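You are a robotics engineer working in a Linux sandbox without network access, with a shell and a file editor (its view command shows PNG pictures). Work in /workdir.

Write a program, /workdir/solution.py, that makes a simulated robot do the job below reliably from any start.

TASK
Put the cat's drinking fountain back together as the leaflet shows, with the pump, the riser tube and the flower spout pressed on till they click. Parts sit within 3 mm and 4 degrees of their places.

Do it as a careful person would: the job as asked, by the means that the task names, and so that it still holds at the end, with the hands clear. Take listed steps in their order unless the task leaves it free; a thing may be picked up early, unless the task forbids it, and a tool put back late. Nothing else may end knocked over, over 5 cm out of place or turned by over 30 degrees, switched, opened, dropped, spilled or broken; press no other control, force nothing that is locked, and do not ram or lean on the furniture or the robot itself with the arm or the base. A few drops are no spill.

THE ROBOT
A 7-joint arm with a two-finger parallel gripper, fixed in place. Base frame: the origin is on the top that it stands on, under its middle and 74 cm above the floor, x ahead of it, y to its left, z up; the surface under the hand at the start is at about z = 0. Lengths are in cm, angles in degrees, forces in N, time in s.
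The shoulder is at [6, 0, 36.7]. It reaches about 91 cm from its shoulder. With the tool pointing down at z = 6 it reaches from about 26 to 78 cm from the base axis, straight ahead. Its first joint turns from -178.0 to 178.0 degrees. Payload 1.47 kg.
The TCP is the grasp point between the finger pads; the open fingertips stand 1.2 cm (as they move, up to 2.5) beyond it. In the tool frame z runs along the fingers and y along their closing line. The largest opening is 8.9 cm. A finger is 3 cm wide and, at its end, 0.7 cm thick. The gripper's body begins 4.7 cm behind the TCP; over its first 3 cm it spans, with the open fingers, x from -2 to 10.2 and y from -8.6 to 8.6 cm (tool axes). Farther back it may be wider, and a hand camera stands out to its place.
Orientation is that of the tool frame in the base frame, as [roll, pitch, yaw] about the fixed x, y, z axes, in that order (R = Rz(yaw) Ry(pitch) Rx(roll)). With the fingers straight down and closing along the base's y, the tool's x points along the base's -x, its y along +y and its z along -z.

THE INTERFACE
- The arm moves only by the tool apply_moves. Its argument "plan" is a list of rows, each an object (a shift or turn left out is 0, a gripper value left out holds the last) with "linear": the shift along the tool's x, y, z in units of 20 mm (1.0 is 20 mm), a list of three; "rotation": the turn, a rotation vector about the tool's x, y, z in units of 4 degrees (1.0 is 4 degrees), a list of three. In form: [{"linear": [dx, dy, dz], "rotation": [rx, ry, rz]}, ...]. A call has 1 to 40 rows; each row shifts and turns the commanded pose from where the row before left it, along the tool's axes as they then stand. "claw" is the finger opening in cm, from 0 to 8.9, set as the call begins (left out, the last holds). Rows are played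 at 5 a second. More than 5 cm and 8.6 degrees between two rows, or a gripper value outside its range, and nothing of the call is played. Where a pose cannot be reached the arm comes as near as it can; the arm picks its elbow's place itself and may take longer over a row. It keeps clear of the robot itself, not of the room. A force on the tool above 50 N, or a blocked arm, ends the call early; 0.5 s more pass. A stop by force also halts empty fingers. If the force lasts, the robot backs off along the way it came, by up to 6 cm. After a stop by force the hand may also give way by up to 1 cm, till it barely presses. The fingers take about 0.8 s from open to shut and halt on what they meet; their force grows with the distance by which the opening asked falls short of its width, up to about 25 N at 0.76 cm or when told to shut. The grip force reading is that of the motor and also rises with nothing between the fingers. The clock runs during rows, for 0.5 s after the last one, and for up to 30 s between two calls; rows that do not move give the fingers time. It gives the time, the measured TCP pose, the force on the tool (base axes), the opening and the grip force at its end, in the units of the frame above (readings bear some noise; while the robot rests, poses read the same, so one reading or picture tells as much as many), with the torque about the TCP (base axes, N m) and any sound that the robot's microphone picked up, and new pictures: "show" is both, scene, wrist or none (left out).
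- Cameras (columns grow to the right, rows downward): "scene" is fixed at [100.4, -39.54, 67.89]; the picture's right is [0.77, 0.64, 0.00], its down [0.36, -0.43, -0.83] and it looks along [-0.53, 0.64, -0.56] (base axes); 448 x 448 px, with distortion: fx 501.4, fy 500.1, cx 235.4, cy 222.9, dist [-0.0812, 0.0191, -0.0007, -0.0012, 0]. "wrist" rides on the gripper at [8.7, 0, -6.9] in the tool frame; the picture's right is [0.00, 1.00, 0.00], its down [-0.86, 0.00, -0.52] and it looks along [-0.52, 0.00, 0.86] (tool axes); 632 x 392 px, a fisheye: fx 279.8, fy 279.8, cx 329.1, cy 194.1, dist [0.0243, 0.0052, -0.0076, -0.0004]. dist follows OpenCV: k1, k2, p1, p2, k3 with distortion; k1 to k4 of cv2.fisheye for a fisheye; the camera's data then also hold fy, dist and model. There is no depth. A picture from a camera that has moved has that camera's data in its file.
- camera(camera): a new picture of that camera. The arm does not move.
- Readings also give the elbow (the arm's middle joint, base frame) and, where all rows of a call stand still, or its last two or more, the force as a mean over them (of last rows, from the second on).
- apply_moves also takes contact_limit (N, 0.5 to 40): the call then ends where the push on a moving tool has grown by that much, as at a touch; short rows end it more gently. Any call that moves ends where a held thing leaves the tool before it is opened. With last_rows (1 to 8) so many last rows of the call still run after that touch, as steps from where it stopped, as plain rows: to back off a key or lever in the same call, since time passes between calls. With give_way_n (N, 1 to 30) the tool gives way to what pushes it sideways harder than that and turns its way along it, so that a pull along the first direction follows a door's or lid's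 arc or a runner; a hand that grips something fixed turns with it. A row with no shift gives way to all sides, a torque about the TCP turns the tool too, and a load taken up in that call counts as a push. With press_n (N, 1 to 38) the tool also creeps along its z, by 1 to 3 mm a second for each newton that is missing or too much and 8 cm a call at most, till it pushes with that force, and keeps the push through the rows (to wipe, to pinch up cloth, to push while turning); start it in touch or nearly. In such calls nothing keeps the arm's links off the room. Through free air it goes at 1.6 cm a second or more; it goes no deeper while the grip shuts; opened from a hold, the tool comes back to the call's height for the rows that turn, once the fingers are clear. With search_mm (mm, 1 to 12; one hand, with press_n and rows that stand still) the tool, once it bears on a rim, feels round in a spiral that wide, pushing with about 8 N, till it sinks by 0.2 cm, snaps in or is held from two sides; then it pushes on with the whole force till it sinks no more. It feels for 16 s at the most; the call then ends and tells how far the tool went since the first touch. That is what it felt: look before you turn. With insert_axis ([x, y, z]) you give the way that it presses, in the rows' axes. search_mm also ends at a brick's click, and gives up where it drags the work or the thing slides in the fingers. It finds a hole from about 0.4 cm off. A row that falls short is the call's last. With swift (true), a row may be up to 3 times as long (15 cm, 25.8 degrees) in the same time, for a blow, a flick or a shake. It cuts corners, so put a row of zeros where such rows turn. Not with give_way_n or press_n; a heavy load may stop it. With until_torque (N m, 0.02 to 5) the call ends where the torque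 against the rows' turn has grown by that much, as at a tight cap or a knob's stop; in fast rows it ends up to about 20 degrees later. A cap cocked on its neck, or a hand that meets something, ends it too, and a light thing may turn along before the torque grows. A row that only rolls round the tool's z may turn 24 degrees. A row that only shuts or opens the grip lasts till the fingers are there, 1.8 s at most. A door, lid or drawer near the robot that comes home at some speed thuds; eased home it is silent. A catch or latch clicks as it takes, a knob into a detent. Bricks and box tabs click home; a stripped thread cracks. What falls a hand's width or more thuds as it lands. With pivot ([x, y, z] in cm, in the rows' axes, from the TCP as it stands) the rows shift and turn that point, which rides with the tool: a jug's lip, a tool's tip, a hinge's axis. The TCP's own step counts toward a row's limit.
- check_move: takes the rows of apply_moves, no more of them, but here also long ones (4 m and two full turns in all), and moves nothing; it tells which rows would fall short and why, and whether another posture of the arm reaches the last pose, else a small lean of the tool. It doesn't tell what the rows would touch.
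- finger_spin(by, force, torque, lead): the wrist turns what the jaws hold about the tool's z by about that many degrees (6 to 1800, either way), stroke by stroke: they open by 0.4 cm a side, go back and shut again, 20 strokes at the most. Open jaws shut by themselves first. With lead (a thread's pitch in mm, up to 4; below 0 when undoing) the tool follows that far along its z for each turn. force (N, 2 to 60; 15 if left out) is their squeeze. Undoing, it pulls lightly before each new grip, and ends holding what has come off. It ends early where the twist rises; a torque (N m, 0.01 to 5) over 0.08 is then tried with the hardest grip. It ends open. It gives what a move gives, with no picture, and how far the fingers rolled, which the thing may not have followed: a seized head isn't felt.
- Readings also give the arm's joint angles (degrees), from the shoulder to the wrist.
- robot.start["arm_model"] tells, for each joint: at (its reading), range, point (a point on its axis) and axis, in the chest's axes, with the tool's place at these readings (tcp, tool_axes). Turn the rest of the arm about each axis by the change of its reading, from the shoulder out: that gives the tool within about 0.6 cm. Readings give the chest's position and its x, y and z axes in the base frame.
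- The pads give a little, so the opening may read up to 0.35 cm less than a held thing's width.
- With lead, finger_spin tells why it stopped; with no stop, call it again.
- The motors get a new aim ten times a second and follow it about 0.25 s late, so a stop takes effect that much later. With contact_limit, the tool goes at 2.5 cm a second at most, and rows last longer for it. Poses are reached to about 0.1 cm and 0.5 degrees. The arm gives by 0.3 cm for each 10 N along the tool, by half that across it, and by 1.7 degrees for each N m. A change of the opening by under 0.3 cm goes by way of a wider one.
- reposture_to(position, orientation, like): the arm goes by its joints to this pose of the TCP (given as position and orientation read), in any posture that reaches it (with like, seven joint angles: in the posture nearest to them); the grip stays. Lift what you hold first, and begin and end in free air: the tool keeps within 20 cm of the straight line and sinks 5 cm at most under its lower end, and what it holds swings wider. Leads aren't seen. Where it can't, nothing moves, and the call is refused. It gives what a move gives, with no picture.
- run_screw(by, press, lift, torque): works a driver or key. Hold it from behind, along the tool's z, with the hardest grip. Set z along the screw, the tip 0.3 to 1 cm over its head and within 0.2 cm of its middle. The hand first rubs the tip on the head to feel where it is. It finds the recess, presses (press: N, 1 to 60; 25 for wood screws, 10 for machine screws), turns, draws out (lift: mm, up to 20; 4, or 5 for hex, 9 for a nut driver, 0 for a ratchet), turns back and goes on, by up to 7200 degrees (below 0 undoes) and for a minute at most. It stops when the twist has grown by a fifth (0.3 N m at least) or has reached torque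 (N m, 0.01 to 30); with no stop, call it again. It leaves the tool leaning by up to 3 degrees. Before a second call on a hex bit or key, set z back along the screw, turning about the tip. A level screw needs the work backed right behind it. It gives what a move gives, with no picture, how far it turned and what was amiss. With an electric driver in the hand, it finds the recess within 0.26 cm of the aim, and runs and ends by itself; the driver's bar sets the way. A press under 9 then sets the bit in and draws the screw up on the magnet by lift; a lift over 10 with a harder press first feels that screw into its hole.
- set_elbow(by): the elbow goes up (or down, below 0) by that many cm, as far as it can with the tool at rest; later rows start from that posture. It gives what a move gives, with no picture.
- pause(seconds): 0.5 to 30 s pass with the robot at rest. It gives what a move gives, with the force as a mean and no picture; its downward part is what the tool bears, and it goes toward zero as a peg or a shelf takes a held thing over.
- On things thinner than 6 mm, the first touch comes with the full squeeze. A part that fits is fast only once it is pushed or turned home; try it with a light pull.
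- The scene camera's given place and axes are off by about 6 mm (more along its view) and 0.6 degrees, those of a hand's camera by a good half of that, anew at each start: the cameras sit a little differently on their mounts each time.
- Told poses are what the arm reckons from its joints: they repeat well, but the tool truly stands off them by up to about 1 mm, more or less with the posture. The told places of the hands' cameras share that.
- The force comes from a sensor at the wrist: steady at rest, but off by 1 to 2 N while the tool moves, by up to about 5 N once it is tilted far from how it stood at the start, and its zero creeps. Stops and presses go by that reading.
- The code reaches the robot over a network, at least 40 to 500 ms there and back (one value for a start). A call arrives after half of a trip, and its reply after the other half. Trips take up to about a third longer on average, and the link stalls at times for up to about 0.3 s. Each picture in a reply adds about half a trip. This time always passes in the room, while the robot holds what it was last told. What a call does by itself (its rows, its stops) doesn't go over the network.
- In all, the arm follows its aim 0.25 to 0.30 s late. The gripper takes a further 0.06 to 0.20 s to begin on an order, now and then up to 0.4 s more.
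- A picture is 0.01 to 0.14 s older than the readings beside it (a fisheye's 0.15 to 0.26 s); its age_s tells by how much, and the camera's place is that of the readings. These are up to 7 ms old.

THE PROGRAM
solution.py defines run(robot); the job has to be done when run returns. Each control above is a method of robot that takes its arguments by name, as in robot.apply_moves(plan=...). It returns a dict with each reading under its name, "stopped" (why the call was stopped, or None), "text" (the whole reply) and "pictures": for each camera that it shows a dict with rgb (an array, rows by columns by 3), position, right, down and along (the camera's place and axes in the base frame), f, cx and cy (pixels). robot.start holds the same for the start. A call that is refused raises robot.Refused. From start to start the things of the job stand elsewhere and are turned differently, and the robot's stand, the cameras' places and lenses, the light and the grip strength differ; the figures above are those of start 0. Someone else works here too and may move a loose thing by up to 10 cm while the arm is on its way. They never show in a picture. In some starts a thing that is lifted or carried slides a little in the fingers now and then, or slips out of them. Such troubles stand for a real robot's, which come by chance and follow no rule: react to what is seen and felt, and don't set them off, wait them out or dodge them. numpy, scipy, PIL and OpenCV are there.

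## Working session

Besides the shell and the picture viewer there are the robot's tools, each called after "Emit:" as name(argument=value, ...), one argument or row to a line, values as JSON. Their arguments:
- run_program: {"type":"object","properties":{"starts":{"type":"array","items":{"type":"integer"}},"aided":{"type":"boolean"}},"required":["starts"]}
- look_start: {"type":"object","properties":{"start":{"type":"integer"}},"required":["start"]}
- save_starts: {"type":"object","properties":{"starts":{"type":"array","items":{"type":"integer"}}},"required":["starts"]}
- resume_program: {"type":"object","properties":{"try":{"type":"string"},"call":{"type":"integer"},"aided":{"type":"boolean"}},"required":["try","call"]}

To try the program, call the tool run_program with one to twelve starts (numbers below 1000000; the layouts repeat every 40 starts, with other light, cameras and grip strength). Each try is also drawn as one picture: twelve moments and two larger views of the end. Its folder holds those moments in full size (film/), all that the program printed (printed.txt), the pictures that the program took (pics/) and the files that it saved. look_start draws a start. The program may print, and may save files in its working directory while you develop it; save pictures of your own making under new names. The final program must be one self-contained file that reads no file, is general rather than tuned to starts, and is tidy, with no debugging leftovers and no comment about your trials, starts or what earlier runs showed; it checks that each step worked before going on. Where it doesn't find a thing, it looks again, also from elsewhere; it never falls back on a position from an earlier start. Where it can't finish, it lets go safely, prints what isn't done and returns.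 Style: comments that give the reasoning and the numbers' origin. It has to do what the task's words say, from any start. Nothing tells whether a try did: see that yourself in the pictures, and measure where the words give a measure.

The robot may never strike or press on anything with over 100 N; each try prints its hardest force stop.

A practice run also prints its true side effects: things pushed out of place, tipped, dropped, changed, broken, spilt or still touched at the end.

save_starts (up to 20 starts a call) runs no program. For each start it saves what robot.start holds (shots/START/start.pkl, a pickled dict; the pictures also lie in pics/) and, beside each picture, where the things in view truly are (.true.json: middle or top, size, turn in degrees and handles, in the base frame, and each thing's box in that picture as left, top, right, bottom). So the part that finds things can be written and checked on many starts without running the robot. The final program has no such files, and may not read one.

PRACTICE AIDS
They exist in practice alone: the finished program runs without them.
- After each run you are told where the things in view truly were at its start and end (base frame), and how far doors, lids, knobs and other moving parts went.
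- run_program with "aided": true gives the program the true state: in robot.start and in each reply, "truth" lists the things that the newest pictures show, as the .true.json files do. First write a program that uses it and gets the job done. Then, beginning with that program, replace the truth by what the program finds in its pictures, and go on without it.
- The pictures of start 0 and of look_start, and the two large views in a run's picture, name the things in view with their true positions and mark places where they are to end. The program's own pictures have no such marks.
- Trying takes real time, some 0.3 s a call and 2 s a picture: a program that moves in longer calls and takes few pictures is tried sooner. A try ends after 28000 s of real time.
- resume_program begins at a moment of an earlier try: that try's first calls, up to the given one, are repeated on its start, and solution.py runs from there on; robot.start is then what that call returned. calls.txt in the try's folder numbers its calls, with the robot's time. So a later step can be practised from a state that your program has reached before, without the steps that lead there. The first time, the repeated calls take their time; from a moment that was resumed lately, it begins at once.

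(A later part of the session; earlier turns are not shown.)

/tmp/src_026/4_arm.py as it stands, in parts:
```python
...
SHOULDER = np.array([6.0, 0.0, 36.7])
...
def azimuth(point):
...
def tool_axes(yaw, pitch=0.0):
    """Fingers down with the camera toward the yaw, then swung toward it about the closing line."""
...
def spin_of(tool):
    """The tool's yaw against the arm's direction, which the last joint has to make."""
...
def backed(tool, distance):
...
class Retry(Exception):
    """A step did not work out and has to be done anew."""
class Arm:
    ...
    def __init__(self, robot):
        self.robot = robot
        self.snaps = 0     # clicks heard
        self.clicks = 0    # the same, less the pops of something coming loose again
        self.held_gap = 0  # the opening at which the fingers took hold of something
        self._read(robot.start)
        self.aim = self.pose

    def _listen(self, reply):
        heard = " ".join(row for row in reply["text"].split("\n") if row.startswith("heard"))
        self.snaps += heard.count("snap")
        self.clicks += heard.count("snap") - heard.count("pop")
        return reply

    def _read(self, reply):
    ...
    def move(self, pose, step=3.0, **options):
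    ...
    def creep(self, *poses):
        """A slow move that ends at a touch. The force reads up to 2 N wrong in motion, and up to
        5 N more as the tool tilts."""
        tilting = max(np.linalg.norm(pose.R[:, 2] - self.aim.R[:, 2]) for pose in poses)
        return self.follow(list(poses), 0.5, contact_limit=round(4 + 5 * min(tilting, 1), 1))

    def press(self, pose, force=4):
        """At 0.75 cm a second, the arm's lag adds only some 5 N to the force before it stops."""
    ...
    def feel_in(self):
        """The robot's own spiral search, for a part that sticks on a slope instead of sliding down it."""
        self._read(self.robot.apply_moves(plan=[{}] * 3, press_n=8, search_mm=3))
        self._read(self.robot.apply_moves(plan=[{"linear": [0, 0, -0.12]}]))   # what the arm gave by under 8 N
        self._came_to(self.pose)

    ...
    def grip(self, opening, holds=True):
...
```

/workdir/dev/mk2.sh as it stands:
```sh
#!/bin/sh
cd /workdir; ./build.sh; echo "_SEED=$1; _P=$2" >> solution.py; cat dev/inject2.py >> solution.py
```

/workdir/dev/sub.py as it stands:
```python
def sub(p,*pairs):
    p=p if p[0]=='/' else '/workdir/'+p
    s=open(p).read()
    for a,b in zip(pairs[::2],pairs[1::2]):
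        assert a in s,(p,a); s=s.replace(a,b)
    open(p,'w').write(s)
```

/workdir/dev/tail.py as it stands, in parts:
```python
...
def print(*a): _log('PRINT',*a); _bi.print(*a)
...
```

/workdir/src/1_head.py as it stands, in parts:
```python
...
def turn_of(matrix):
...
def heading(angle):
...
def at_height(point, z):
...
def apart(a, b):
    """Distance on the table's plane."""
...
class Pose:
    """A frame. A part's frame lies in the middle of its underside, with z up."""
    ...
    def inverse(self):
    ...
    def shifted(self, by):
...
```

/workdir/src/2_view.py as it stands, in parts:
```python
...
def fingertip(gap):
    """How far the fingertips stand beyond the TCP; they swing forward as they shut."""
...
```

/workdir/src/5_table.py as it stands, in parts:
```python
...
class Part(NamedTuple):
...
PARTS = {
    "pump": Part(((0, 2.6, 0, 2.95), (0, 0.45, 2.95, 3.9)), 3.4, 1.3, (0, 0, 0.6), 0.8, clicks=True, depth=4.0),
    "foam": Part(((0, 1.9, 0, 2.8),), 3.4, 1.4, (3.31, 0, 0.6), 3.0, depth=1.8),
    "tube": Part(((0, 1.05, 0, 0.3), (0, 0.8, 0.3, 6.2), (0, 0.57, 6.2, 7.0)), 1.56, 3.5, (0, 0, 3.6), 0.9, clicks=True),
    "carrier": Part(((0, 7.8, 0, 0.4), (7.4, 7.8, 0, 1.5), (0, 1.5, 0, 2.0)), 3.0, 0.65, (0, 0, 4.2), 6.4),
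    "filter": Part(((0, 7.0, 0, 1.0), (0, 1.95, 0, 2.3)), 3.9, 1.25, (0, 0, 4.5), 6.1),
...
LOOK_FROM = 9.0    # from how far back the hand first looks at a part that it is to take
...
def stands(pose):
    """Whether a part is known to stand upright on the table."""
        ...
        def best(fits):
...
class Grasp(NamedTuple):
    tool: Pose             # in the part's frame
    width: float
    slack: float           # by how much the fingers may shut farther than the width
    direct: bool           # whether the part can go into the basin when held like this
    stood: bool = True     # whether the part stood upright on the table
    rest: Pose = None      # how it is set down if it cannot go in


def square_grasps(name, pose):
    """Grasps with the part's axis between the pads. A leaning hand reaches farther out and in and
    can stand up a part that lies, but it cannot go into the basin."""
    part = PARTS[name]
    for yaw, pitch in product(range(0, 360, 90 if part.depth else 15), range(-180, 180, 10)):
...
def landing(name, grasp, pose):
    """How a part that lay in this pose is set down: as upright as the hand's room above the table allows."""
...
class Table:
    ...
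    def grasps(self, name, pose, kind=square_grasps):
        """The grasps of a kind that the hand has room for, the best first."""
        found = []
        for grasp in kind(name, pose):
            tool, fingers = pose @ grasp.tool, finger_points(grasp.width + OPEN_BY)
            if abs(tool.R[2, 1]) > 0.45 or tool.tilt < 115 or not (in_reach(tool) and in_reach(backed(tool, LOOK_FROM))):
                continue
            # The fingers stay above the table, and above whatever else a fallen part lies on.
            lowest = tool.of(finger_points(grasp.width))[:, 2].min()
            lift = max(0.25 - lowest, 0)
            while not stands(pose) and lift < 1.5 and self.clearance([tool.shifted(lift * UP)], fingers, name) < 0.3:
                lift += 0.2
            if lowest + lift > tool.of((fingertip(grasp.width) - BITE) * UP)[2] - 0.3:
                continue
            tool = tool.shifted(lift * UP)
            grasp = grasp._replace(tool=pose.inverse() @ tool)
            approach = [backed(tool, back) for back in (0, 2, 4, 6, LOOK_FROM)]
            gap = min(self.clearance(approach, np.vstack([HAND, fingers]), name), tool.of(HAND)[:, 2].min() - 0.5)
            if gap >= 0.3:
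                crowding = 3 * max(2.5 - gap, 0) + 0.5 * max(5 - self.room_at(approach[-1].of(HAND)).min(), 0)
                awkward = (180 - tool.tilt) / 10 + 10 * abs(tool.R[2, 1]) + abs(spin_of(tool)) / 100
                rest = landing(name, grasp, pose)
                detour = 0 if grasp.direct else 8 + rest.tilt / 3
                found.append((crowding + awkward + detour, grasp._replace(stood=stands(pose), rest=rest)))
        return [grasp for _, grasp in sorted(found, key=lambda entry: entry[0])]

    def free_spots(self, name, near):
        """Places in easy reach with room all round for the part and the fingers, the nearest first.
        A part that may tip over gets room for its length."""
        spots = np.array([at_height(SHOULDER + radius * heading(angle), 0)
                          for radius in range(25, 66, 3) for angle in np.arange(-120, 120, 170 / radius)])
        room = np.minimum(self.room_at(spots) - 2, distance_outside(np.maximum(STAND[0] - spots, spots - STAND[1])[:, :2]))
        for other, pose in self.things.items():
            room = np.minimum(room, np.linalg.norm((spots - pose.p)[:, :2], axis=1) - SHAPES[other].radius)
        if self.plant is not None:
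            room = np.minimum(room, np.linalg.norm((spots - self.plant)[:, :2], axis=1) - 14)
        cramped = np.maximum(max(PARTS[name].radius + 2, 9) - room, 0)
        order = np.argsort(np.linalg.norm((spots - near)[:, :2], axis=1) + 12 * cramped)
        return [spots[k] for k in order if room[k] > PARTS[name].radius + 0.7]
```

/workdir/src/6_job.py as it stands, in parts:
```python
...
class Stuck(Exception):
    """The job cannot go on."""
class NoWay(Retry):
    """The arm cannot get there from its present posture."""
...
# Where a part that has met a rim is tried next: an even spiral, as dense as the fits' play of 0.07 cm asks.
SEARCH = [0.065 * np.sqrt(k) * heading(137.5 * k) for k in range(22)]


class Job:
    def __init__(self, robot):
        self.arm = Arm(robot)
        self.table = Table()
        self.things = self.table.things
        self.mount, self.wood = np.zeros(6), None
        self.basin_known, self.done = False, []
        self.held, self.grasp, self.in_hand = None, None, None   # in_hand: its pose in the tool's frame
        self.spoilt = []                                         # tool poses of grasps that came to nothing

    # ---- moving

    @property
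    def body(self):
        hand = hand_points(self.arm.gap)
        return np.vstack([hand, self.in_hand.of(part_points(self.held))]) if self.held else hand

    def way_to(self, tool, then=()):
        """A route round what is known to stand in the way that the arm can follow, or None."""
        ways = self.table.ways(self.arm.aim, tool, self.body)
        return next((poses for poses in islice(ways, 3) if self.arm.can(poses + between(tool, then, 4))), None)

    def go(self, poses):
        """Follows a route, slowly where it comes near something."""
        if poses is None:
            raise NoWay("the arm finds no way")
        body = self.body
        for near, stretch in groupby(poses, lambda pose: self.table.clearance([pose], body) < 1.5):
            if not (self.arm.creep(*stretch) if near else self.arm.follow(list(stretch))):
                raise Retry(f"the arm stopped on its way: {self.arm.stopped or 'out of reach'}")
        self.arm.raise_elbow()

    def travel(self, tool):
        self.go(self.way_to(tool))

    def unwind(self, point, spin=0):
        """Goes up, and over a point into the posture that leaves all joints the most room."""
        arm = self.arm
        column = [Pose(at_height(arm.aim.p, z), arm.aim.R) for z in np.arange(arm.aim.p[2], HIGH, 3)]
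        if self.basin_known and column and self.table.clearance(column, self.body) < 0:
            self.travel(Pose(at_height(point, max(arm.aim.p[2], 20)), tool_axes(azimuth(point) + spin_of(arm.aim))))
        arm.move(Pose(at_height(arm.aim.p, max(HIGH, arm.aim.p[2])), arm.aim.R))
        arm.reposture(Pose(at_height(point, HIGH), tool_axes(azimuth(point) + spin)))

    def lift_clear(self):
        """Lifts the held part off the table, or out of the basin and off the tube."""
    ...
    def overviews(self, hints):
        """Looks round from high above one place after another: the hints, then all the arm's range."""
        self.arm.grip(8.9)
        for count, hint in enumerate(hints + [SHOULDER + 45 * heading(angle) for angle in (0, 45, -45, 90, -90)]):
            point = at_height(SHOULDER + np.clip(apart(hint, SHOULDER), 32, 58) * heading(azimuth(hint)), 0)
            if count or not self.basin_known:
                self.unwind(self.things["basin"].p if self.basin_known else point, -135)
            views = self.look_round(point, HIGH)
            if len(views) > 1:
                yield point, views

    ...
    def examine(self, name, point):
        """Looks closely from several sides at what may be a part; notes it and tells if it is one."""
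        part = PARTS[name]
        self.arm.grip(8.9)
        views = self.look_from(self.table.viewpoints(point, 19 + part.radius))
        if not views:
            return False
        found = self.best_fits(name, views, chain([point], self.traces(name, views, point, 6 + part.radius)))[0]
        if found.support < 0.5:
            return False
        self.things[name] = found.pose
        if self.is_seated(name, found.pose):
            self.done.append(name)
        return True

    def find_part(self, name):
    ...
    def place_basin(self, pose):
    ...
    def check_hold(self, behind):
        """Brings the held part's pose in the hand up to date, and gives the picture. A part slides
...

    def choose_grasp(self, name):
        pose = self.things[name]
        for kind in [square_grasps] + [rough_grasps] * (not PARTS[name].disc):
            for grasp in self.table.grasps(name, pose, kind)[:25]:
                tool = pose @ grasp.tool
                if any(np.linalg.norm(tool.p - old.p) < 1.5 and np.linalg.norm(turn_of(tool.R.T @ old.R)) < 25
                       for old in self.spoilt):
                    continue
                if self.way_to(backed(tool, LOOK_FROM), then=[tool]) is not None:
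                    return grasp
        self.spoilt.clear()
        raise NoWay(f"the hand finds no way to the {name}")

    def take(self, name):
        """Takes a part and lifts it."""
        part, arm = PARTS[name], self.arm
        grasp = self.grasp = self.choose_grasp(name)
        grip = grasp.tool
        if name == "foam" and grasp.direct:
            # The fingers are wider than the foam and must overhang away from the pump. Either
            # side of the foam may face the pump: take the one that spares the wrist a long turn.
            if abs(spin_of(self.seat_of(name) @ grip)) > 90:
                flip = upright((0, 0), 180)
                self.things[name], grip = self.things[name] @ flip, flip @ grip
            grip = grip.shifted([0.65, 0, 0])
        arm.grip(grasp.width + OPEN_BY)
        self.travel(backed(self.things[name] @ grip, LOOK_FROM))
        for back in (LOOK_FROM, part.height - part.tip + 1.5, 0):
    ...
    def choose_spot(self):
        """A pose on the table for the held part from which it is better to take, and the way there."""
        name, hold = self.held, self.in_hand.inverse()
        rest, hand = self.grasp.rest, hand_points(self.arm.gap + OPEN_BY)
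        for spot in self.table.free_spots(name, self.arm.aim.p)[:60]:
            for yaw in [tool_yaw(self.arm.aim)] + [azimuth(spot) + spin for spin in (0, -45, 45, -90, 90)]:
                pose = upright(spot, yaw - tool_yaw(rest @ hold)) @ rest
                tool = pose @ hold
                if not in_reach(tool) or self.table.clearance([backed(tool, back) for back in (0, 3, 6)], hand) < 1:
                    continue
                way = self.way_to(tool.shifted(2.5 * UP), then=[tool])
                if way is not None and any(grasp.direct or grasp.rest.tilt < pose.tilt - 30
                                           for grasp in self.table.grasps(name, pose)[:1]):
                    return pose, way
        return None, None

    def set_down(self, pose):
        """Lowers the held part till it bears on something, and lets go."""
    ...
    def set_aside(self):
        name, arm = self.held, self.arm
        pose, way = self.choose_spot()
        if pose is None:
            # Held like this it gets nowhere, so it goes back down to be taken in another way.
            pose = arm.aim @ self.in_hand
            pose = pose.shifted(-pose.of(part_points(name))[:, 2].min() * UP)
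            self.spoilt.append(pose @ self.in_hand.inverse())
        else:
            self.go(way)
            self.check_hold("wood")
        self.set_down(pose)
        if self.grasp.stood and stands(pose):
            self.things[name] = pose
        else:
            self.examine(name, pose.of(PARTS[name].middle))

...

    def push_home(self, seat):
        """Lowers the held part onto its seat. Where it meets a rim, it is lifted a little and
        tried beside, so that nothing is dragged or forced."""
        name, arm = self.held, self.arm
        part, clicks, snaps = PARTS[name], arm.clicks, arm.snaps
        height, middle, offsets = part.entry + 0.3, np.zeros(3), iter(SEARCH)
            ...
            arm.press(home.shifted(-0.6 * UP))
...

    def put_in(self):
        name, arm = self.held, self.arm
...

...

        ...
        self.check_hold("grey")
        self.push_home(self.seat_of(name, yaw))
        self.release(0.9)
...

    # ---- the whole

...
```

Emit:
resume_program(
  try="runs/017_start20",
  call=210,
)

```text
start 20: the program ran to its end; ended at 380 s after 2 calls; force stops 0; side effects: none; picture: runs/034_start20/film.png
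truly, at the start (base frame, cm): fountain basin middle [45.7, -27.7, 3.6], turned 180.0 degrees; foam block middle [47.7, -5.0, 1.4], turned -122.0 degrees; filter carrier middle [75.5, -33.2, 1.0], turned -153.0 degrees; carbon filter middle [6.5, -34.1, 1.2], turned -167.0 degrees; steel drinking lid middle [24.5, -35.5, 1.4], turned 180.0 degrees; cordless pump middle [39.7, -2.4, 2.0], turned 34.0 degrees; riser tube middle [47.9, -44.5, 3.5], turned 23.0 degrees; flower spout middle [37.9, -43.8, 1.4], turned -23.0 degrees
truly, at the end (base frame, cm): fountain basin middle [45.7, -27.6, 3.6], turned 180.0 degrees; foam block middle [42.3, -27.6, 2.0], turned 180.0 degrees; filter carrier middle [75.5, -33.2, 1.0], turned -153.0 degrees; carbon filter middle [6.5, -34.1, 1.2], turned -167.0 degrees; steel drinking lid middle [24.5, -35.5, 1.4], turned 180.0 degrees; cordless pump middle [45.7, -27.6, 2.6], turned 0.0 degrees; riser tube middle [45.7, -27.6, 7.1], turned -101.0 degrees; flower spout middle [37.9, -43.8, 1.4], turned -23.0 degrees; leaflet middle [49.1, -58.4, 13.3], turned -179.0 degrees
open [45.67, -27.63, 9.48] [-0.5, 0.1, 0.7] [-0.02, -0.07, -0.01] 2.44 []
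still [45.67, -27.63, 9.48] [-0.5, 0.0, 0.7] [0.0, -0.06, -0.01] 2.44 []
```

Emit:
resume_program(
  try="runs/027_start28",
  call=1035,
)

```text
start 28: the program ran to its end; ended at 1711 s after 2 calls; force stops 0; side effects: none; picture: runs/035_start28/film.png
truly, at the start (base frame, cm): fountain basin middle [41.9, 32.2, 3.6], turned -1.0 degrees; foam block middle [16.0, 37.7, 1.4], turned 16.0 degrees; filter carrier middle [39.8, 58.7, 1.0], turned -79.0 degrees; carbon filter middle [23.3, 0.8, 1.2], turned -97.0 degrees; steel drinking lid middle [42.4, 12.0, 1.4], turned 1.0 degrees; cordless pump middle [24.7, 25.0, 2.0], turned 3.0 degrees; riser tube middle [30.0, 38.1, 3.5], turned -159.0 degrees; flower spout middle [20.8, 45.1, 1.4], turned -9.0 degrees
truly, at the end (base frame, cm): fountain basin middle [41.8, 32.2, 3.6], turned -1.0 degrees; steel drinking lid middle [41.9, 32.3, 8.1], turned 119.0 degrees; riser tube middle [41.8, 32.2, 7.1], turned -55.0 degrees; flower spout middle [41.8, 32.2, 11.2], turned -136.0 degrees; leaflet middle [65.3, 26.9, 13.3], turned -90.0 degrees; fern middle [56.0, 74.0, 17.0], turned 40.0 degrees
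open [41.99, 32.16, 12.6] [1.7, -1.0, -0.3] [0.14, 0.25, -0.01] 5.28 ['heard: pop']
still [41.99, 32.16, 12.6] [1.3, -1.0, 0.1] [0.15, 0.2, -0.02] 5.28 []
```

```bash
cd /workdir; cat > solution.py <<'EOF'
import numpy as np,time
def run(robot):
    def show(n,r): print(n,r.get('position'),r.get('contact_force'),r.get('torque'),r.get('finger_gap'),[x[:140] for x in r['text'].split('\n') if x.startswith(('heard','stopped','gave','the tool'))])
    g=robot.start['finger_gap']
    show('open',robot.apply_moves(plan=[{}],claw=round(g+.9,2),give_way_n=1))
    show('still',robot.apply_moves(plan=[{}]*3))
EOF
```

```text
(no output)
```

Emit:
resume_program(
  try="runs/027_start28",
  call=1035,
)

```text
start 28: the program ran to its end; ended at 1711 s after 2 calls; force stops 0; side effects: none; picture: runs/036_start28/film.png
truly, at the start (base frame, cm): fountain basin middle [41.9, 32.2, 3.6], turned -1.0 degrees; foam block middle [16.0, 37.7, 1.4], turned 16.0 degrees; filter carrier middle [39.8, 58.7, 1.0], turned -79.0 degrees; carbon filter middle [23.3, 0.8, 1.2], turned -97.0 degrees; steel drinking lid middle [42.4, 12.0, 1.4], turned 1.0 degrees; cordless pump middle [24.7, 25.0, 2.0], turned 3.0 degrees; riser tube middle [30.0, 38.1, 3.5], turned -159.0 degrees; flower spout middle [20.8, 45.1, 1.4], turned -9.0 degrees
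truly, at the end (base frame, cm): fountain basin middle [41.8, 32.2, 3.6], turned -1.0 degrees; steel drinking lid middle [41.9, 32.3, 8.1], turned 119.0 degrees; riser tube middle [41.8, 32.2, 7.1], turned -55.0 degrees; flower spout middle [41.8, 32.2, 11.2], turned -136.0 degrees; leaflet middle [65.3, 26.9, 13.3], turned -90.0 degrees; fern middle [56.0, 74.0, 17.0], turned 40.0 degrees
open [42.09, 32.17, 12.84] [1.4, -0.6, -0.2] [0.09, 0.2, -0.02] 5.28 ['heard: pop']
still [42.09, 32.17, 12.83] [1.3, -0.7, -0.3] [0.11, 0.19, -0.02] 5.28 []
```

```bash
cd /workdir; python3 - <<'EOF'
import sys; sys.path.insert(0,'dev')
from sub import sub
s=open('src/6_job.py').read()
def cut(s,a,b,new):
    i=s.index(a); j=s.index(b,i); return s[:i]+new+s[j:]
s=cut(s,'    def push_home','    def put_in','''    def lower_in(self, seat):
        """Lowers the held part onto its seat. Where it meets a rim, it is lifted a little and
        tried beside, so that nothing is dragged or forced."""
        name, arm = self.held, self.arm
        part = PARTS[name]
        # A click draws a part to its exact place. Against the stiff arm that can lever the pump off,
        # so such a part is let go just short of its seat, and clicked afterwards.
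        end = 0.25 if part.clicks else -0.6
        height, middle, offsets = part.entry + 0.3, np.zeros(3), iter(SEARCH)
        while (offset := next(offsets, None)) is not None:
            home = (seat @ self.in_hand.inverse()).shifted(middle + offset)
            arm.move(home.shifted(height * UP), 0.3)
            if arm.press(home.shifted(end * UP)):
                return
            if name == "foam" and 0.2 < arm.pose.p[2] - home.p[2] < 0.9:
                arm.feel_in()
            if arm.pose.p[2] - home.p[2] < 0.2:
                return
            self.check_hold("grey")
            short = (arm.pose @ self.in_hand).p[2] - seat.p[2]
            if short < 0.25:
                return
            if short < height - 0.7:
                # It has passed one rim and met the next, so the search begins anew from here.
                middle, offsets = middle + offset, iter(SEARCH[1:])
            height = max(short, 0.3) + 0.3
            arm.move(Pose(at_height(arm.aim.p, home.p[2] + height), arm.aim.R), 0.3)
        raise Retry(f"the {name} does not go home")

''')
s=cut(s,'    @property\n    def loose','    # ---- the whole','''    @property
    def loose(self):
        """Whether a part is in whose click has not been heard, or has been heard to pop since."""
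        return self.arm.clicks < sum(PARTS[name].clicks for name in self.done)

    def click_home(self):
        """Pushes with the fingertips on the parts that click, the last one first: only a push on the
        part itself closes its joint."""
        arm, basin = self.arm, self.things["basin"].p
        over = Pose(at_height(basin, 18), tool_axes(azimuth(basin) + np.clip(spin_of(arm.aim), -120, 120)))
        for force, (name, gap, top, cover) in product((4, 8), PUSHES):
            if self.loose and name in self.done and cover not in self.done:
                self.travel(over)
                arm.grip(gap, holds=False)
                touch = Pose(at_height(basin, top + fingertip(gap)), over.R)
                if arm.creep(touch.shifted(0.6 * UP)):
                    arm.press(touch.shifted(-0.7 * UP), force)
                arm.move(over, 1.5)
        if self.loose:
            name = self.done[-1]
            if not PARTS[name].disc:
                raise Stuck("a joint does not click")
            self.take(name)   # the loose one lies below the discs
            self.done.pop()

''')
s=cut(s,'    def choose_grasp','    def take','''    def choose_grasp(self, name):
        """The best grasp that the arm has a way to. Before it makes do with a poorer one, it takes up
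        the posture that suits the best."""
        pose = self.things[name]

        def untried(grasp):
            tool = pose @ grasp.tool
            return all(np.linalg.norm(tool.p - old.p) > 1.5 or np.linalg.norm(turn_of(tool.R.T @ old.R)) > 25
                       for old in self.spoilt)

        def first_within_reach(grasps):
            return next((grasp for grasp in grasps if self.way_to(
                backed(pose @ grasp.tool, LOOK_FROM), then=[pose @ grasp.tool]) is not None), None)

        for kind in [square_grasps] + [rough_grasps] * (not PARTS[name].disc):
            grasps = list(filter(untried, self.table.grasps(name, pose, kind)))[:25]
            if grasps:
                grasp = first_within_reach(grasp for grasp in grasps[:4] if grasp.detour < grasps[0].detour + 5)
                if grasp is None:
                    self.unwind(pose.p, spin_of(pose @ grasps[0].tool))
                    grasp = first_within_reach(grasps)
                if grasp is not None:
                    return grasp
        self.spoilt.clear()
        raise NoWay(f"the hand finds no way to the {name}")

''')
open('src/6_job.py','w').write(s)
sub('src/6_job.py','self.push_home(','self.lower_in(',
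'''SEARCH = [0.065 * np.sqrt(k) * heading(137.5 * k) for k in range(22)]
''','''SEARCH = [0.065 * np.sqrt(k) * heading(137.5 * k) for k in range(22)]
# For each part that clicks: the opening with which the fingers come down on it (astride the pump's
# outlet), the height of its top, and the part that covers it.
PUSHES = (("flower", 0, 12.5, None), ("tube", 0, 10.6, "flower"), ("pump", 2.4, 3.55, "carrier"))


def within_easy_reach(point):
    return at_height(SHOULDER + np.clip(apart(point, SHOULDER), 32, 58) * heading(azimuth(point)), 0)
''',
'''            point = at_height(SHOULDER + np.clip(apart(hint, SHOULDER), 32, 58) * heading(azimuth(hint)), 0)
''','''            point = within_easy_reach(hint)
''',
'''        """Goes up, and over a point into the posture that leaves all joints the most room."""
        arm = self.arm
''','''        """Goes up, and about over a point into the posture that leaves all joints the most room."""
        arm, point = self.arm, within_easy_reach(point)
''',
'''        self.spoilt = []                                         # tool poses of grasps that came to nothing
''','''        self.spoilt = []                                         # tool poses of grasps that came to nothing
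        self.spots_used = []                                     # where the present part has been set down
''',
'''        for spot in self.table.free_spots(name, self.arm.aim.p)[:60]:
''','''        spots = [spot for spot in self.table.free_spots(name, self.arm.aim.p)
                 if all(apart(spot, old) > 5 for old in self.spots_used[-3:])]
        for spot in spots[:60]:
''',
'''        self.set_down(pose)
        if self.grasp''','''        self.set_down(pose)
        self.spots_used.append(pose.p)
        if self.grasp''',
'''        self.done.append(name)
        self.place_basin(self.things["basin"])''','''        self.done.append(name)
        self.spots_used.clear()
        self.place_basin(self.things["basin"])''')
sub('src/5_table.py','''    rest: Pose = None      # how it is set down if it cannot go in
''','''    rest: Pose = None      # how it is set down if it cannot go in

    @property
    def detour(self):
        """A measure of the work that is left before the part can go in."""
        return 0 if self.direct else 8 + self.rest.tilt / 3
''','''                rest = landing(name, grasp, pose)
                detour = 0 if grasp.direct else 8 + rest.tilt / 3
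                found.append((crowding + awkward + detour, grasp._replace(stood=stands(pose), rest=rest)))
''','''                grasp = grasp._replace(stood=stands(pose), rest=landing(name, grasp, pose))
                found.append((crowding + awkward + grasp.detour, grasp))
''','''        """Places in easy reach with room all round for the part and the fingers, the nearest first.
        A part that may tip over gets room for its length."""''','''        """Places with room all round for the part and the fingers. Best are those that are near, roomy
        enough for a part that tips over, and in the middle of the arm's reach."""''',
'''        cramped = np.maximum(max(PARTS[name].radius + 2, 9) - room, 0)
        order = np.argsort(np.linalg.norm((spots - near)[:, :2], axis=1) + 12 * cramped)
''','''        cramped = np.maximum(max(PARTS[name].radius + 2, 8) - room, 0)
        awkward = np.maximum(np.abs(np.linalg.norm((spots - SHOULDER)[:, :2], axis=1) - 43) - 10, 0)
        order = np.argsort(np.linalg.norm((spots - near)[:, :2], axis=1) + 10 * cramped + 2.5 * awkward)
''')
sub('src/4_arm.py','''        self.snaps = 0     # clicks heard
        self.clicks = 0    # the same, less the pops of something coming loose again
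''','''        self.clicks = 0    # snaps heard, less the pops of something coming loose again
''','''        self.snaps += heard.count("snap")
''','','contact_limit=round(4 + 5 * min(tilting, 1), 1)','contact_limit=float(4 + 5 * min(tilting, 1))')
EOF
./build.sh
```

```text
1621 solution.py
```

Emit:
run_program(
  starts=[19,27,25,20],
  aided=true,
)

```text
start 19: the program ran to its end; ended at 424 s after 247 calls; force stops 0; side effects: none; picture: runs/037_start19/film.png
truly, at the start (base frame, cm): fountain basin middle [28.0, -39.5, 3.6], turned -6.0 degrees; foam block middle [11.5, -32.0, 1.4], turned -81.0 degrees; filter carrier middle [36.6, -6.3, 1.0], turned -64.0 degrees; carbon filter middle [18.8, -73.2, 1.2], turned -103.0 degrees; steel drinking lid middle [40.3, -60.0, 1.4], turned -88.0 degrees; cordless pump middle [41.9, -32.6, 2.0], turned -73.0 degrees; riser tube middle [24.4, -54.5, 3.5], turned 102.0 degrees; flower spout middle [31.6, -24.8, 1.4], turned -168.0 degrees; leaflet middle [62.1, -42.0, 13.3], turned -86.0 degrees
truly, at the end (base frame, cm): fountain basin middle [28.0, -39.5, 3.6], turned -6.0 degrees; steel drinking lid middle [28.0, -39.5, 8.1], turned -96.0 degrees; flower spout middle [28.0, -39.5, 11.2], turned 41.0 degrees; leaflet middle [62.1, -42.0, 13.3], turned -86.0 degrees

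start 27: the program ran to its end; ended at 389 s after 237 calls; force stops 0; side effects: none; picture: runs/037_start27/film.png
truly, at the start (base frame, cm): fountain basin middle [34.9, -35.3, 3.6], turned 95.0 degrees; foam block middle [22.4, -38.6, 1.4], turned -134.0 degrees; filter carrier middle [62.2, -35.8, 1.0], turned 159.0 degrees; carbon filter middle [6.1, -22.9, 1.2], turned -170.0 degrees; steel drinking lid middle [9.5, -40.5, 1.4], turned 180.0 degrees; cordless pump middle [20.1, -17.6, 2.0], turned -1.0 degrees; riser tube middle [29.9, -15.3, 3.5], turned -64.0 degrees; flower spout middle [43.1, -20.8, 1.4], turned 103.0 degrees
truly, at the end (base frame, cm): fountain basin middle [34.9, -35.3, 3.6], turned 95.0 degrees; steel drinking lid middle [35.0, -35.4, 8.1], turned 154.0 degrees; flower spout middle [34.9, -35.3, 11.2], turned 4.0 degrees; leaflet middle [27.3, -64.7, 13.3], turned 175.0 degrees
the arm finds no way

start 25: the program ran to its end; ended at 372 s after 237 calls; force stops 0; side effects: none; picture: runs/037_start25/film.png
truly, at the start (base frame, cm): fountain basin middle [54.0, -21.5, 3.6], turned 89.0 degrees; foam block middle [36.5, -36.2, 1.4], turned 150.0 degrees; filter carrier middle [79.9, -28.2, 1.0], turned 144.0 degrees; carbon filter middle [13.3, -25.7, 1.2], turned -165.0 degrees; steel drinking lid middle [34.2, -22.1, 1.4], turned 174.0 degrees; cordless pump middle [57.2, 1.0, 2.0], turned -85.0 degrees; riser tube middle [58.5, -7.8, 3.5], turned -25.0 degrees; flower spout middle [67.2, -12.0, 1.4], turned -61.0 degrees; leaflet middle [52.6, -53.0, 13.3], turned -173.0 degrees
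truly, at the end (base frame, cm): fountain basin middle [54.0, -21.5, 3.6], turned 89.0 degrees; steel drinking lid middle [54.0, -21.5, 8.1], turned -166.0 degrees; flower spout middle [54.0, -21.5, 11.2], turned -80.0 degrees; leaflet middle [52.6, -53.0, 13.3], turned -173.0 degrees
the pump was moved

start 20: the program ran to its end; ended at 468 s after 242 calls; force stops 0; side effects: none; picture: runs/037_start20/film.png
truly, at the start (base frame, cm): fountain basin middle [45.7, -27.7, 3.6], turned 180.0 degrees; foam block middle [47.7, -5.0, 1.4], turned -122.0 degrees; filter carrier middle [75.5, -33.2, 1.0], turned -153.0 degrees; carbon filter middle [6.5, -34.1, 1.2], turned -167.0 degrees; steel drinking lid middle [24.5, -35.5, 1.4], turned 180.0 degrees; cordless pump middle [39.7, -2.4, 2.0], turned 34.0 degrees; riser tube middle [47.9, -44.5, 3.5], turned 23.0 degrees; flower spout middle [37.9, -43.8, 1.4], turned -23.0 degrees
truly, at the end (base frame, cm): fountain basin middle [45.6, -27.8, 3.6], turned -180.0 degrees; steel drinking lid middle [45.7, -27.9, 8.1], turned -180.0 degrees; flower spout middle [45.6, -27.8, 11.2], turned -47.0 degrees; leaflet middle [49.1, -58.4, 13.3], turned -179.0 degrees
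```

```bash
cd /workdir; cat > dev/clk.py <<'EOF'
import glob,re,sys
for f in sorted(glob.glob(f'/workdir/runs/{sys.argv[1]}_*/log.txt'),key=lambda f:int(f.split('start')[1].split('/')[0])):
    o=[];ph='';name='';n=0
    for l in open(f):
        if l.startswith('> take'): name=l.split()[2]
        if l.startswith('> '):
            w=l.split()[1]
            if w=='lower_in': o.append(' '+name[:3]+':')
            if w=='click_home': o.append('/')
            ph=w
        if 'apply' in l and re.search(r"contact_limit': [48]}",l) and ph in('lower_in','click_home'): o.append(('S' if 'stopped' in l else '-') if "4}" in l else '8')
        if 'press_n' in l: o.append('f')
        if 'snap' in l: o.append('*' if ph=='click_home' else '(snap in %s)'%ph)
        if 'pop' in l: o.append('(POP in %s)'%ph)
        if 'thud' in l: o.append('(thud)')
        if l.startswith('PRINT'): o.append(' ['+l[6:36].strip()+']')
        if l.startswith('Traceback'): o.append(' CRASH')
    print(f.split('start')[1].split('/')[0],''.join(o))
EOF
python3 dev/clk.py 037; ./lg 037 20 "^> lower_in" 26 3; n=$(grep -n "PRINT the arm finds" runs/037_start27/log.txt | cut -d: -f1); sed -n "$((n-7)),$((n+6))p" runs/037_start27/log.txt | cut -c1-200
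```

```text
19  pum:-/S* foa:S tub:-/S* car:-S fil:SS lid:S flo:-/S*
20  pum:-/S* foa:SfSfSf tub:-/S* car:-S fil:-S lid:S flo:-/S*
25  [the pump was moved] pum:S(snap in lower_in) foa:Sf tub:-/S* car:-S fil:-S lid:S flo:S-/S*
27  pum:-/S* foa:Sf tub:-/S* [the arm finds no way] car:-S fil:-S lid:S flo:-/S*
> lower_in
 #112 apply 6 t 220.7 [45.58, -27.72, 10.77] F [-0.5, -0.6, 0.5] T [0.09, -0.08, -0.01] gap 1.61
 #113 apply 9 {'cl': 4} t 223.5 [45.57, -27.76, 9.75] F [-0.9, -0.3, 0.4] T [0.02, -0.14, 0.0] gap 1.61
> release
 #114 apply 1 {'claw': 2.51} t 224.8 [45.57, -27.75, 9.75] F [-0.8, -0.2, 0.3] T [0.03, -0.13, 0.0] gap 2.44
 #115 apply 7 t 227.2 [45.6, -27.7, 17.0] F [-0.6, 0.1, 0.1] T [-0.02, -0.1, 0.0] gap 2.44
 fit tube 1 sup 1.00 at [45.59 -27.71 3.72] moved [-0.05 0.03 0.12] [-0.38 -0.41 -0.] err [-0.03 0.11 0.02] yaw -0.3 tilt 0.6/0 p33
 fit basin+tube 1 sup 0.88 at [45.63 -27.74 0.] moved [-0.01 -0. 0.] [0. 0. 0.] err [0.03 0.06 0.] yaw -0.3 tilt 0.0/0
> click_home
 #118 apply 4 t 230.1 [45.68, -27.75, 17.99] F [-0.8, -0.1, 0.2] T [0.02, -0.12, -0.01] gap 2.44
 #119 apply 1 {'claw': 0.0} t 231.6 [45.68, -27.75, 17.99] F [-0.8, -0.3, 0.5] T [0.05, -0.12, -0.01] gap 0.0
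 #120 apply 11 {'cl': 4.009756681879851} t 234.8 [45.61, -27.75, 13.66] F [-0.9, -0.2, 1.0] T [0.03, -0.14, 0.0] gap 0.0
 #121 apply 11 {'cl': 4} t 237.2 [45.67, -27.76, 13.09] F [-0.9, 0.0, 1.3] T [0.06, -0.08, -0.01] gap 0.0 heard: snap STOP7
 #122 apply 6 t 239.4 [45.59, -27.65, 18.02] F [-0.1, -0.1, 0.6] T [0.01, -0.01, -0.01] gap 0.0
> take carrier
> choose_grasp carrier
 grasp spin -23 lean 40 roll 0.00 r 76.2 rest 0 3.0 0.4 False
 #124 apply 1 {'claw': 5.0} t 241.9 [45.58, -27.65, 18.01] F [-0.2, -0.5, 0.4] T [0.06, -0.03, -0.01] gap 4.97
 #126 apply 16 t 246.6 [70.96, -28.28, 10.39] F [-0.8, -0.1, 0.1] T [0.0, -0.12, 0.05] gap 4.97
 fit carrier 1 sup 0.94 at [75.53 -33.16 0.] moved [0.03 0.15 0.] [0. 0. 0.14] err [0.03 0.04 0.] yaw 0.0 tilt 0.0/0 p34
 #128 apply 15 {'cl': 4.009581880429415} t 251.1 [73.72, -31.09, 5.75] F [-0.4, 0.3, 0.4] T [-0.02, -0.06, 0.0] gap 4.97
 fit carrier 1 sup 1.00 at [75.52 -33.17 0.] moved [-0. -0. 0.] [0. 0. 0.02] err [0.02 0.03 -0.] yaw 0.1 tilt 0.0/0 p35
 #130 apply 8 {'cl': 4.008797672028383} t 254.4 [74.91, -32.42, 3.6] F [-0.4, 0.3, 0.6] T [0.01, -0.02, -0.01] gap 4.97
 fit carrier 1 sup 1.00 at [75.52 -33.18 0.] moved [-0. -0.02 0.] [0. 0. 0.02] err [0.02 0.02 0.] yaw 0.1 tilt 0.0/0 p36
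 #132 apply 1 {'claw': 0.0} t 256.8 [74.91, -32.42, 3.61] F [-0.6, 0.4, 0.5] T [-0.04, -0.06, 0.02] gap 2.88
 #133 apply 6 t 258.9 [74.9, -32.38, 6.62] F [-0.1, 0.4, -0.2] T [-0.04, -0.01, -0.04] gap 2.88
  #109 apply 11 {'contact_limit': 4.009756681707765} t 171.3 [34.87, -35.36, 13.68] F [0.3, 0.0, 0.3] T [0.0, 0.05, -0.01] gap 0.0 J [-20, -8]
  #110 apply 11 {'contact_limit': 4} t 173.4 [34.85, -35.4, 13.08] F [-0.4, 0.9, 0.5] T [-0.07, -0.02, 0.0] gap 0.0 J [-19, -8] heard: snap stopped in row 6: the force on the tool changed by as much a
  #111 apply 6  t 175.3 [34.88, -35.37, 18.02] F [-0.2, -0.3, -0.3] T [0.04, -0.03, -0.01] gap 0.0 J [-22, -5]
> take carrier
> choose_grasp carrier
    grasp spin 57 lean 0 roll 0.00 r 66.7 rest 0 3.0 0.4 True
  #113 apply 1 {'claw': 5.0} t 177.6 [34.88, -35.36, 18.0] F [-0.1, 0.0, -0.2] T [0.01, -0.02, -0.01] gap 4.96 J [-22, -5]
PRINT the arm finds no way
> back_off
  #114 apply 6  t 179.7 [34.94, -35.35, 23.99] F [-0.2, 0.1, -0.2] T [-0.01, -0.03, 0.0] gap 4.96 J [-23, -2]
> unwind
  #115 apply 7  t 181.8 [35.01, -35.36, 37.0] F [-0.2, 0.5, -0.5] T [-0.07, -0.03, 0.0] gap 4.96 J [-22, 1]
  #116 repos 0  t 183.2 [34.91, -35.35, 36.98] F [-0.1, 0.3, -0.1] T [-0.04, -0.01, 0.0] gap 4.96 J [-7, 0]
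> take carrier
```

```bash
cd /workdir; ./lg 037 20 "^> put_in" 30 2 | sed 's/ T \[[^]]*\]//'
```

```text
> put_in
 #71 apply 15 t 134.7 [41.66, -27.59, 13.44] F [-1.0, -0.2, 0.3] gap 3.4
 hold foam [0.91, 0.24, 0.22, 0.3] moved [0. 0. -0.04] [0. -0. 0.] err [-0.01 -0. 0.08] yaw -0.4 tilt 0.3/0 p21
 fit basin 1 sup 0.85 at [45.71 -27.69 0.] moved [-0.02 -0.03 0.] [0. 0. 0.01] err [0.01 0.01 0.] yaw -0.3 tilt 0.0/0
 #73 apply 12 {'cl': 4.01234132603975} t 138.7 [41.66, -27.67, 8.56] F [-0.5, -0.1, 0.1] gap 3.4
 hold foam [0.71, 0.35, 0.35, 0.4] moved [0. -0. -0.01] [0. -0. -0.] err [-0.02 -0.07 0.01] yaw -0.4 tilt 0.2/1 p22
> lower_in
 #75 apply 6 t 141.5 [41.69, -27.66, 7.63] F [-0.2, -0.3, 0.1] gap 3.4
 #76 apply 28 {'cl': 4} t 146.6 [41.7, -27.65, 4.9] F [-0.2, -0.6, 0.4] gap 3.4 STOP20
 #77 apply 3 {'press_n': 8, 'search_mm': 3} t 156.3 [41.52, -27.88, 4.4] F [-1.0, -0.2, 1.3] gap 3.4 the tool went since the first touch: [-0.19, -0.19, 0.03] stopped in row 3: it sank and bears ag
 #78 apply 1 t 157.5 [41.54, -27.85, 4.6] F [-0.4, 0.0, 0.1] gap 3.4
 hold foam [0.36, 0.06, 0.07, 0.02] moved [0. -0. -0.03] [0. -0. 0.] err [-0. -0.02 0.09] yaw -0.4 tilt 1.1/1 p23
 #80 apply 4 t 159.9 [41.54, -27.86, 4.9] F [-0.7, -0.1, 0.2] gap 3.4
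 #81 apply 3 t 161.4 [41.64, -27.67, 4.99] F [-0.9, -1.4, 0.8] gap 3.4
 #82 apply 11 {'cl': 4} t 162.9 [41.66, -27.68, 4.98] F [-0.7, -1.0, 0.9] gap 3.4 STOP3
 #83 apply 3 {'press_n': 8, 'search_mm': 3} t 170.6 [41.52, -27.74, 4.39] F [-0.5, -0.9, 1.8] gap 3.4 the tool went since the first touch: [-0.13, -0.06, -0.58] stopped in row 3: it sank and bears aga
 #84 apply 1 t 171.8 [41.53, -27.74, 4.61] F [-0.6, -0.8, 0.2] gap 3.4
 hold foam [0.37, 0.0, 0.01, 0.02] moved [0. -0. 0.03] [0. 0. 0.] err [-0.06 -0.05 0.06] yaw -0.1 tilt 0.1/0 p24
 #86 apply 4 t 174.2 [41.52, -27.73, 4.95] F [-0.4, -0.2, 0.4] gap 3.4
 #87 apply 3 t 175.7 [41.66, -27.78, 4.96] F [-1.3, 1.1, 1.0] gap 3.4
 #88 apply 11 {'cl': 4} t 177.3 [41.68, -27.8, 4.98] F [-0.6, -0.1, 0.5] gap 3.4 STOP3
 #89 apply 3 {'press_n': 8, 'search_mm': 3} t 180.5 [41.61, -27.77, 4.38] F [-0.6, -0.5, 1.5] gap 3.4 the tool went since the first touch: [-0.06, 0.06, -0.55] stopped in row 3: it sank and bears 
 #90 apply 1 t 181.6 [41.59, -27.75, 4.61] F [-0.7, -0.4, 0.4] gap 3.4
 hold foam [0.38, 0.02, 0.05, 0.07] moved [-0. -0. 0.02] [0. 0. -0.] err [-0.09 -0.05 0.04] yaw -0.6 tilt 0.1/0 p25
> release
 #92 apply 1 {'claw': 4.3} t 183.9 [41.59, -27.75, 4.59] F [-0.8, -0.2, 0.4] gap 4.28
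 #93 apply 11 t 187.1 [41.57, -27.71, 17.05] F [-0.5, -0.5, 0.5] gap 4.28
 fit foam 1 sup 0.56 at [42.38 -27.67 0.74] moved [-0.02 0. 0.14] [0.06 -0.29 0.5] err [-0.03 0.03 0.14] yaw 0.2 tilt 0.3/0 p26
 fit basin 1 sup 0.85 at [45.61 -27.76 0.] moved [-0.1 -0.07 0.] [0. 0. -0.04] err [0.01 0.04 0.] yaw -0.4 tilt 0.0/0
> take tube
```

```bash
cd /workdir; grep -h -A1 "press_n" runs/*/log.txt | grep apply | sed -E 's/.* t [0-9.]+ \[[^,]*, [^,]*, ([^]]*)\] F \[[^,]*, [^,]*, ([^]]*)\].*J \[[^]]*\](.*)/\1 \2 \3/' | sed 's/the tool went since the first touch: //; s/stopped in row 3: //' | cut -c1-70 | paste - - | head -30
```

```text
4.37 4.7 	5.31 0.4 
4.46 0.4 	5.59 0.4 
4.35 5.7 	5.35 0.5 
4.49 1.6 	5.49 0.5 
4.94 4.9 	5.37 0.2 
4.37 1.1  [-0.16, 0.08, -0.55] it sank and bears again, or is held fro	5.64 0.6 
4.36 1.5  [-0.18, 0.08, -0.64] it sank and bears again, or is held fro	5.55 0.4 
4.36 0.8  [-0.12, 0.01, -0.61] it sank and bears again, or is held fro	5.56 0.0 
4.38 0.9  [-0.05, 0.1, -0.61] it sank and bears again, or is held from	5.58 0.4 
4.36 1.4  [-0.37, 0.04, -0.75] it sank and bears again, or is held fro	5.57 0.1 
9.68 11.9 	9.66 24.9 
4.43 0.6  [-0.23, 0.01, 0.01] it sank and bears again, or is held from	4.62 -0.2 
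4.49 8.7  [-0.1, -0.03, 0.01]	4.49 4.0 
4.42 0.0  [-0.02, 0.07, -0.56] it sank and bears again, or is held fro	4.62 -1.0 
4.42 1.0  [-0.19, 0.02, -0.57] it sank and bears again, or is held fro	4.59 -1.1 
4.4 1.3  [-0.19, -0.19, 0.03] it sank and bears again, or is held from	4.6 0.1 
4.39 1.8  [-0.13, -0.06, -0.58] it sank and bears again, or is held fr	4.61 0.2 
4.38 1.5  [-0.06, 0.06, -0.55] it sank and bears again, or is held fro	4.61 0.4 
4.46 8.5  [-0.12, 0.04, 0.0]	4.47 2.5 
4.44 0.7  [-0.1, 0.17, -0.56] it sank and bears again, or is held from	4.65 -0.3 
```

```bash
cd /workdir; python3 - <<'EOF'
import sys; sys.path.insert(0,'dev')
from sub import sub
sub('src/4_arm.py','''        self._read(self.robot.apply_moves(plan=[{"linear": [0, 0, -0.12]}]))   # what the arm gave by under 8 N
''','''        if self.force[2] > 4:   # it may end still pressing, and the arm has then given by 0.24 cm
            self._read(self.robot.apply_moves(plan=[{"linear": [0, 0, -0.12]}]))
''')
EOF
dev/mk2.sh 2 "dict(pump=.7,foam=.7,tube=.7,flower=.7)"
```

```text
1622 solution.py
```

Emit:
run_program(
  starts=[29,32,34,35,36,39],
  aided=true,
)

```text
start 29: the program ran to its end; ended at 623 s after 443 calls; force stops 0; side effects: none; picture: runs/038_start29/film.png
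truly, at the start (base frame, cm): fountain basin middle [42.6, -7.8, 3.6], turned 8.0 degrees; foam block middle [18.7, -11.7, 1.4], turned 83.0 degrees; filter carrier middle [70.0, -10.9, 1.0], turned 155.0 degrees; carbon filter middle [0.1, -19.1, 1.2], turned -179.0 degrees; steel drinking lid middle [21.8, -24.3, 1.4], turned -176.0 degrees; cordless pump middle [35.2, -27.6, 2.0], turned 144.0 degrees; riser tube middle [46.3, -34.3, 3.5], turned -176.0 degrees; flower spout middle [44.3, -25.2, 1.4], turned -168.0 degrees; leaflet middle [45.1, -49.4, 13.3], turned -175.0 degrees
truly, at the end (base frame, cm): fountain basin middle [42.6, -7.8, 3.6], turned 8.0 degrees; steel drinking lid middle [42.7, -7.8, 8.1], turned -126.0 degrees; flower spout middle [42.6, -7.8, 11.2], turned -130.0 degrees; leaflet middle [45.1, -49.4, 13.3], turned -175.0 degrees
injected tip of the foam
injected tip of the tube

start 32: the program ran to its end; ended at 763 s after 531 calls; force stops 0; side effects: none; picture: runs/038_start32/film.png
truly, at the start (base frame, cm): fountain basin middle [42.5, -9.1, 3.6], turned -160.0 degrees; foam block middle [25.6, -14.9, 1.4], turned 32.0 degrees; filter carrier middle [66.5, -35.4, 1.0], turned 147.0 degrees; carbon filter middle [6.5, -19.9, 1.2], turned 173.0 degrees; steel drinking lid middle [26.9, -34.8, 1.4], turned 178.0 degrees; cordless pump middle [67.3, -16.7, 2.0], turned -106.0 degrees; riser tube middle [51.1, -40.4, 3.5], turned -6.0 degrees; flower spout middle [49.9, -33.9, 1.4], turned -170.0 degrees
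truly, at the end (base frame, cm): fountain basin middle [42.5, -9.1, 3.6], turned -160.0 degrees; steel drinking lid middle [42.4, -9.1, 8.1], turned -160.0 degrees; flower spout middle [42.5, -9.1, 11.2], turned -160.0 degrees
injected tip of the pump
injected tip of the foam
injected tip of the flower

start 34: the program ran to its end; ended at 763 s after 536 calls; force stops 0; side effects: none; picture: runs/038_start34/film.png
truly, at the start (base frame, cm): fountain basin middle [51.4, -26.9, 3.6], turned -3.0 degrees; foam block middle [54.4, -14.2, 1.4], turned -43.0 degrees; filter carrier middle [77.7, -31.8, 1.0], turned 151.0 degrees; carbon filter middle [4.1, -33.9, 1.2], turned -147.0 degrees; steel drinking lid middle [25.3, -36.0, 1.4], turned 180.0 degrees; cordless pump middle [37.9, -17.3, 2.0], turned -36.0 degrees; riser tube middle [64.0, -11.5, 3.5], turned -172.0 degrees; flower spout middle [51.7, -41.6, 1.4], turned 92.0 degrees
truly, at the end (base frame, cm): fountain basin middle [51.4, -26.9, 3.6], turned -3.0 degrees; steel drinking lid middle [51.5, -26.8, 8.1], turned -153.0 degrees; flower spout middle [51.4, -26.9, 11.2], turned 9.0 degrees; leaflet middle [49.9, -59.8, 13.3], turned -177.0 degrees
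injected tip of the tube
the part slipped out of the fingers
injected tip of the flower

start 35: the program ran to its end; ended at 1412 s after 1788 calls; force stops 0; side effects: none; picture: runs/038_start35/film.png
truly, at the start (base frame, cm): fountain basin middle [39.1, -41.4, 3.6], turned 0.0 degrees; foam block middle [20.3, -51.4, 1.4], turned 112.0 degrees; filter carrier middle [36.1, -5.7, 1.0], turned -107.0 degrees; carbon filter middle [21.1, -65.0, 1.2], turned -83.0 degrees; steel drinking lid middle [40.5, -60.5, 1.4], turned -90.0 degrees; cordless pump middle [18.3, -23.4, 2.0], turned 112.0 degrees; riser tube middle [26.3, -40.0, 3.5], turned -68.0 degrees; flower spout middle [46.2, -24.2, 1.4], turned 102.0 degrees
truly, at the end (base frame, cm): fountain basin middle [39.1, -41.4, 3.6], turned 0.0 degrees; steel drinking lid middle [39.2, -41.5, 8.1], turned -75.0 degrees; riser tube middle [39.1, -41.4, 7.1], turned -126.0 degrees; flower spout middle [44.7, -18.3, 1.4], turned 169.0 degrees; fern middle [58.5, 3.5, 17.0], turned 44.0 degrees; leaflet middle [64.8, -44.0, 13.3], turned -86.0 degrees
injected tip of the pump
injected tip of the foam
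injected tip of the tube
injected tip of the flower
Stopped: the same step failed again and again. Not in place: flower.

start 36: the program ran to its end; ended at 1427 s after 1431 calls; force stops 0; side effects: none; picture: runs/038_start36/film.png
truly, at the start (base frame, cm): fountain basin middle [43.9, 27.6, 3.6], turned -5.0 degrees; foam block middle [30.7, 35.1, 1.4], turned -3.0 degrees; filter carrier middle [15.7, 32.7, 1.0], turned 20.0 degrees; carbon filter middle [75.4, 13.6, 1.2], turned -25.0 degrees; steel drinking lid middle [64.2, 34.4, 1.4], turned 0.0 degrees; cordless pump middle [30.1, 28.0, 2.0], turned 91.0 degrees; riser tube middle [34.2, 11.1, 3.5], turned -3.0 degrees; flower spout middle [34.5, 42.1, 1.4], turned 46.0 degrees
truly, at the end (base frame, cm): fountain basin middle [43.9, 27.6, 3.6], turned -5.0 degrees; steel drinking lid middle [44.0, 27.7, 8.1], turned 10.0 degrees; riser tube middle [43.9, 27.6, 7.1], turned 18.0 degrees; flower spout middle [26.7, 34.4, 1.4], turned -66.0 degrees; leaflet middle [39.4, 58.5, 13.3], turned -1.0 degrees; fern middle [1.0, 51.0, 17.0], turned 130.0 degrees
injected tip of the foam
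injected tip of the flower
the hand met something on its way to the flower
Stopped: the same step failed again and again. Not in place: flower.

start 39: the program ran to its end; ended at 1850 s after 2742 calls; force stops 0; side effects: none; picture: runs/038_start39/film.png
truly, at the start (base frame, cm): fountain basin middle [40.4, -9.8, 3.6], turned 109.0 degrees; foam block middle [0.1, -40.2, 1.4], turned -142.0 degrees; filter carrier middle [62.5, -38.0, 1.0], turned 149.0 degrees; carbon filter middle [-3.4, -19.1, 1.2], turned 178.0 degrees; steel drinking lid middle [16.5, -31.9, 1.4], turned -166.0 degrees; cordless pump middle [36.1, -37.8, 2.0], turned -178.0 degrees; riser tube middle [30.3, -42.4, 3.5], turned 34.0 degrees; flower spout middle [46.5, -41.8, 1.4], turned -100.0 degrees; leaflet middle [39.5, -60.9, 13.3], turned 180.0 degrees
truly, at the end (base frame, cm): fountain basin middle [40.4, -9.8, 3.6], turned 109.0 degrees; steel drinking lid middle [40.4, -9.8, 8.1], turned -101.0 degrees; riser tube middle [40.4, -9.8, 7.1], turned 33.0 degrees; flower spout middle [38.4, -40.5, 1.4], turned -120.0 degrees; leaflet middle [39.5, -60.9, 13.3], turned 180.0 degrees
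injected tip of the pump
the part slipped out of the fingers
injected tip of the flower
Stopped: the same step failed again and again. Not in place: flower.
```

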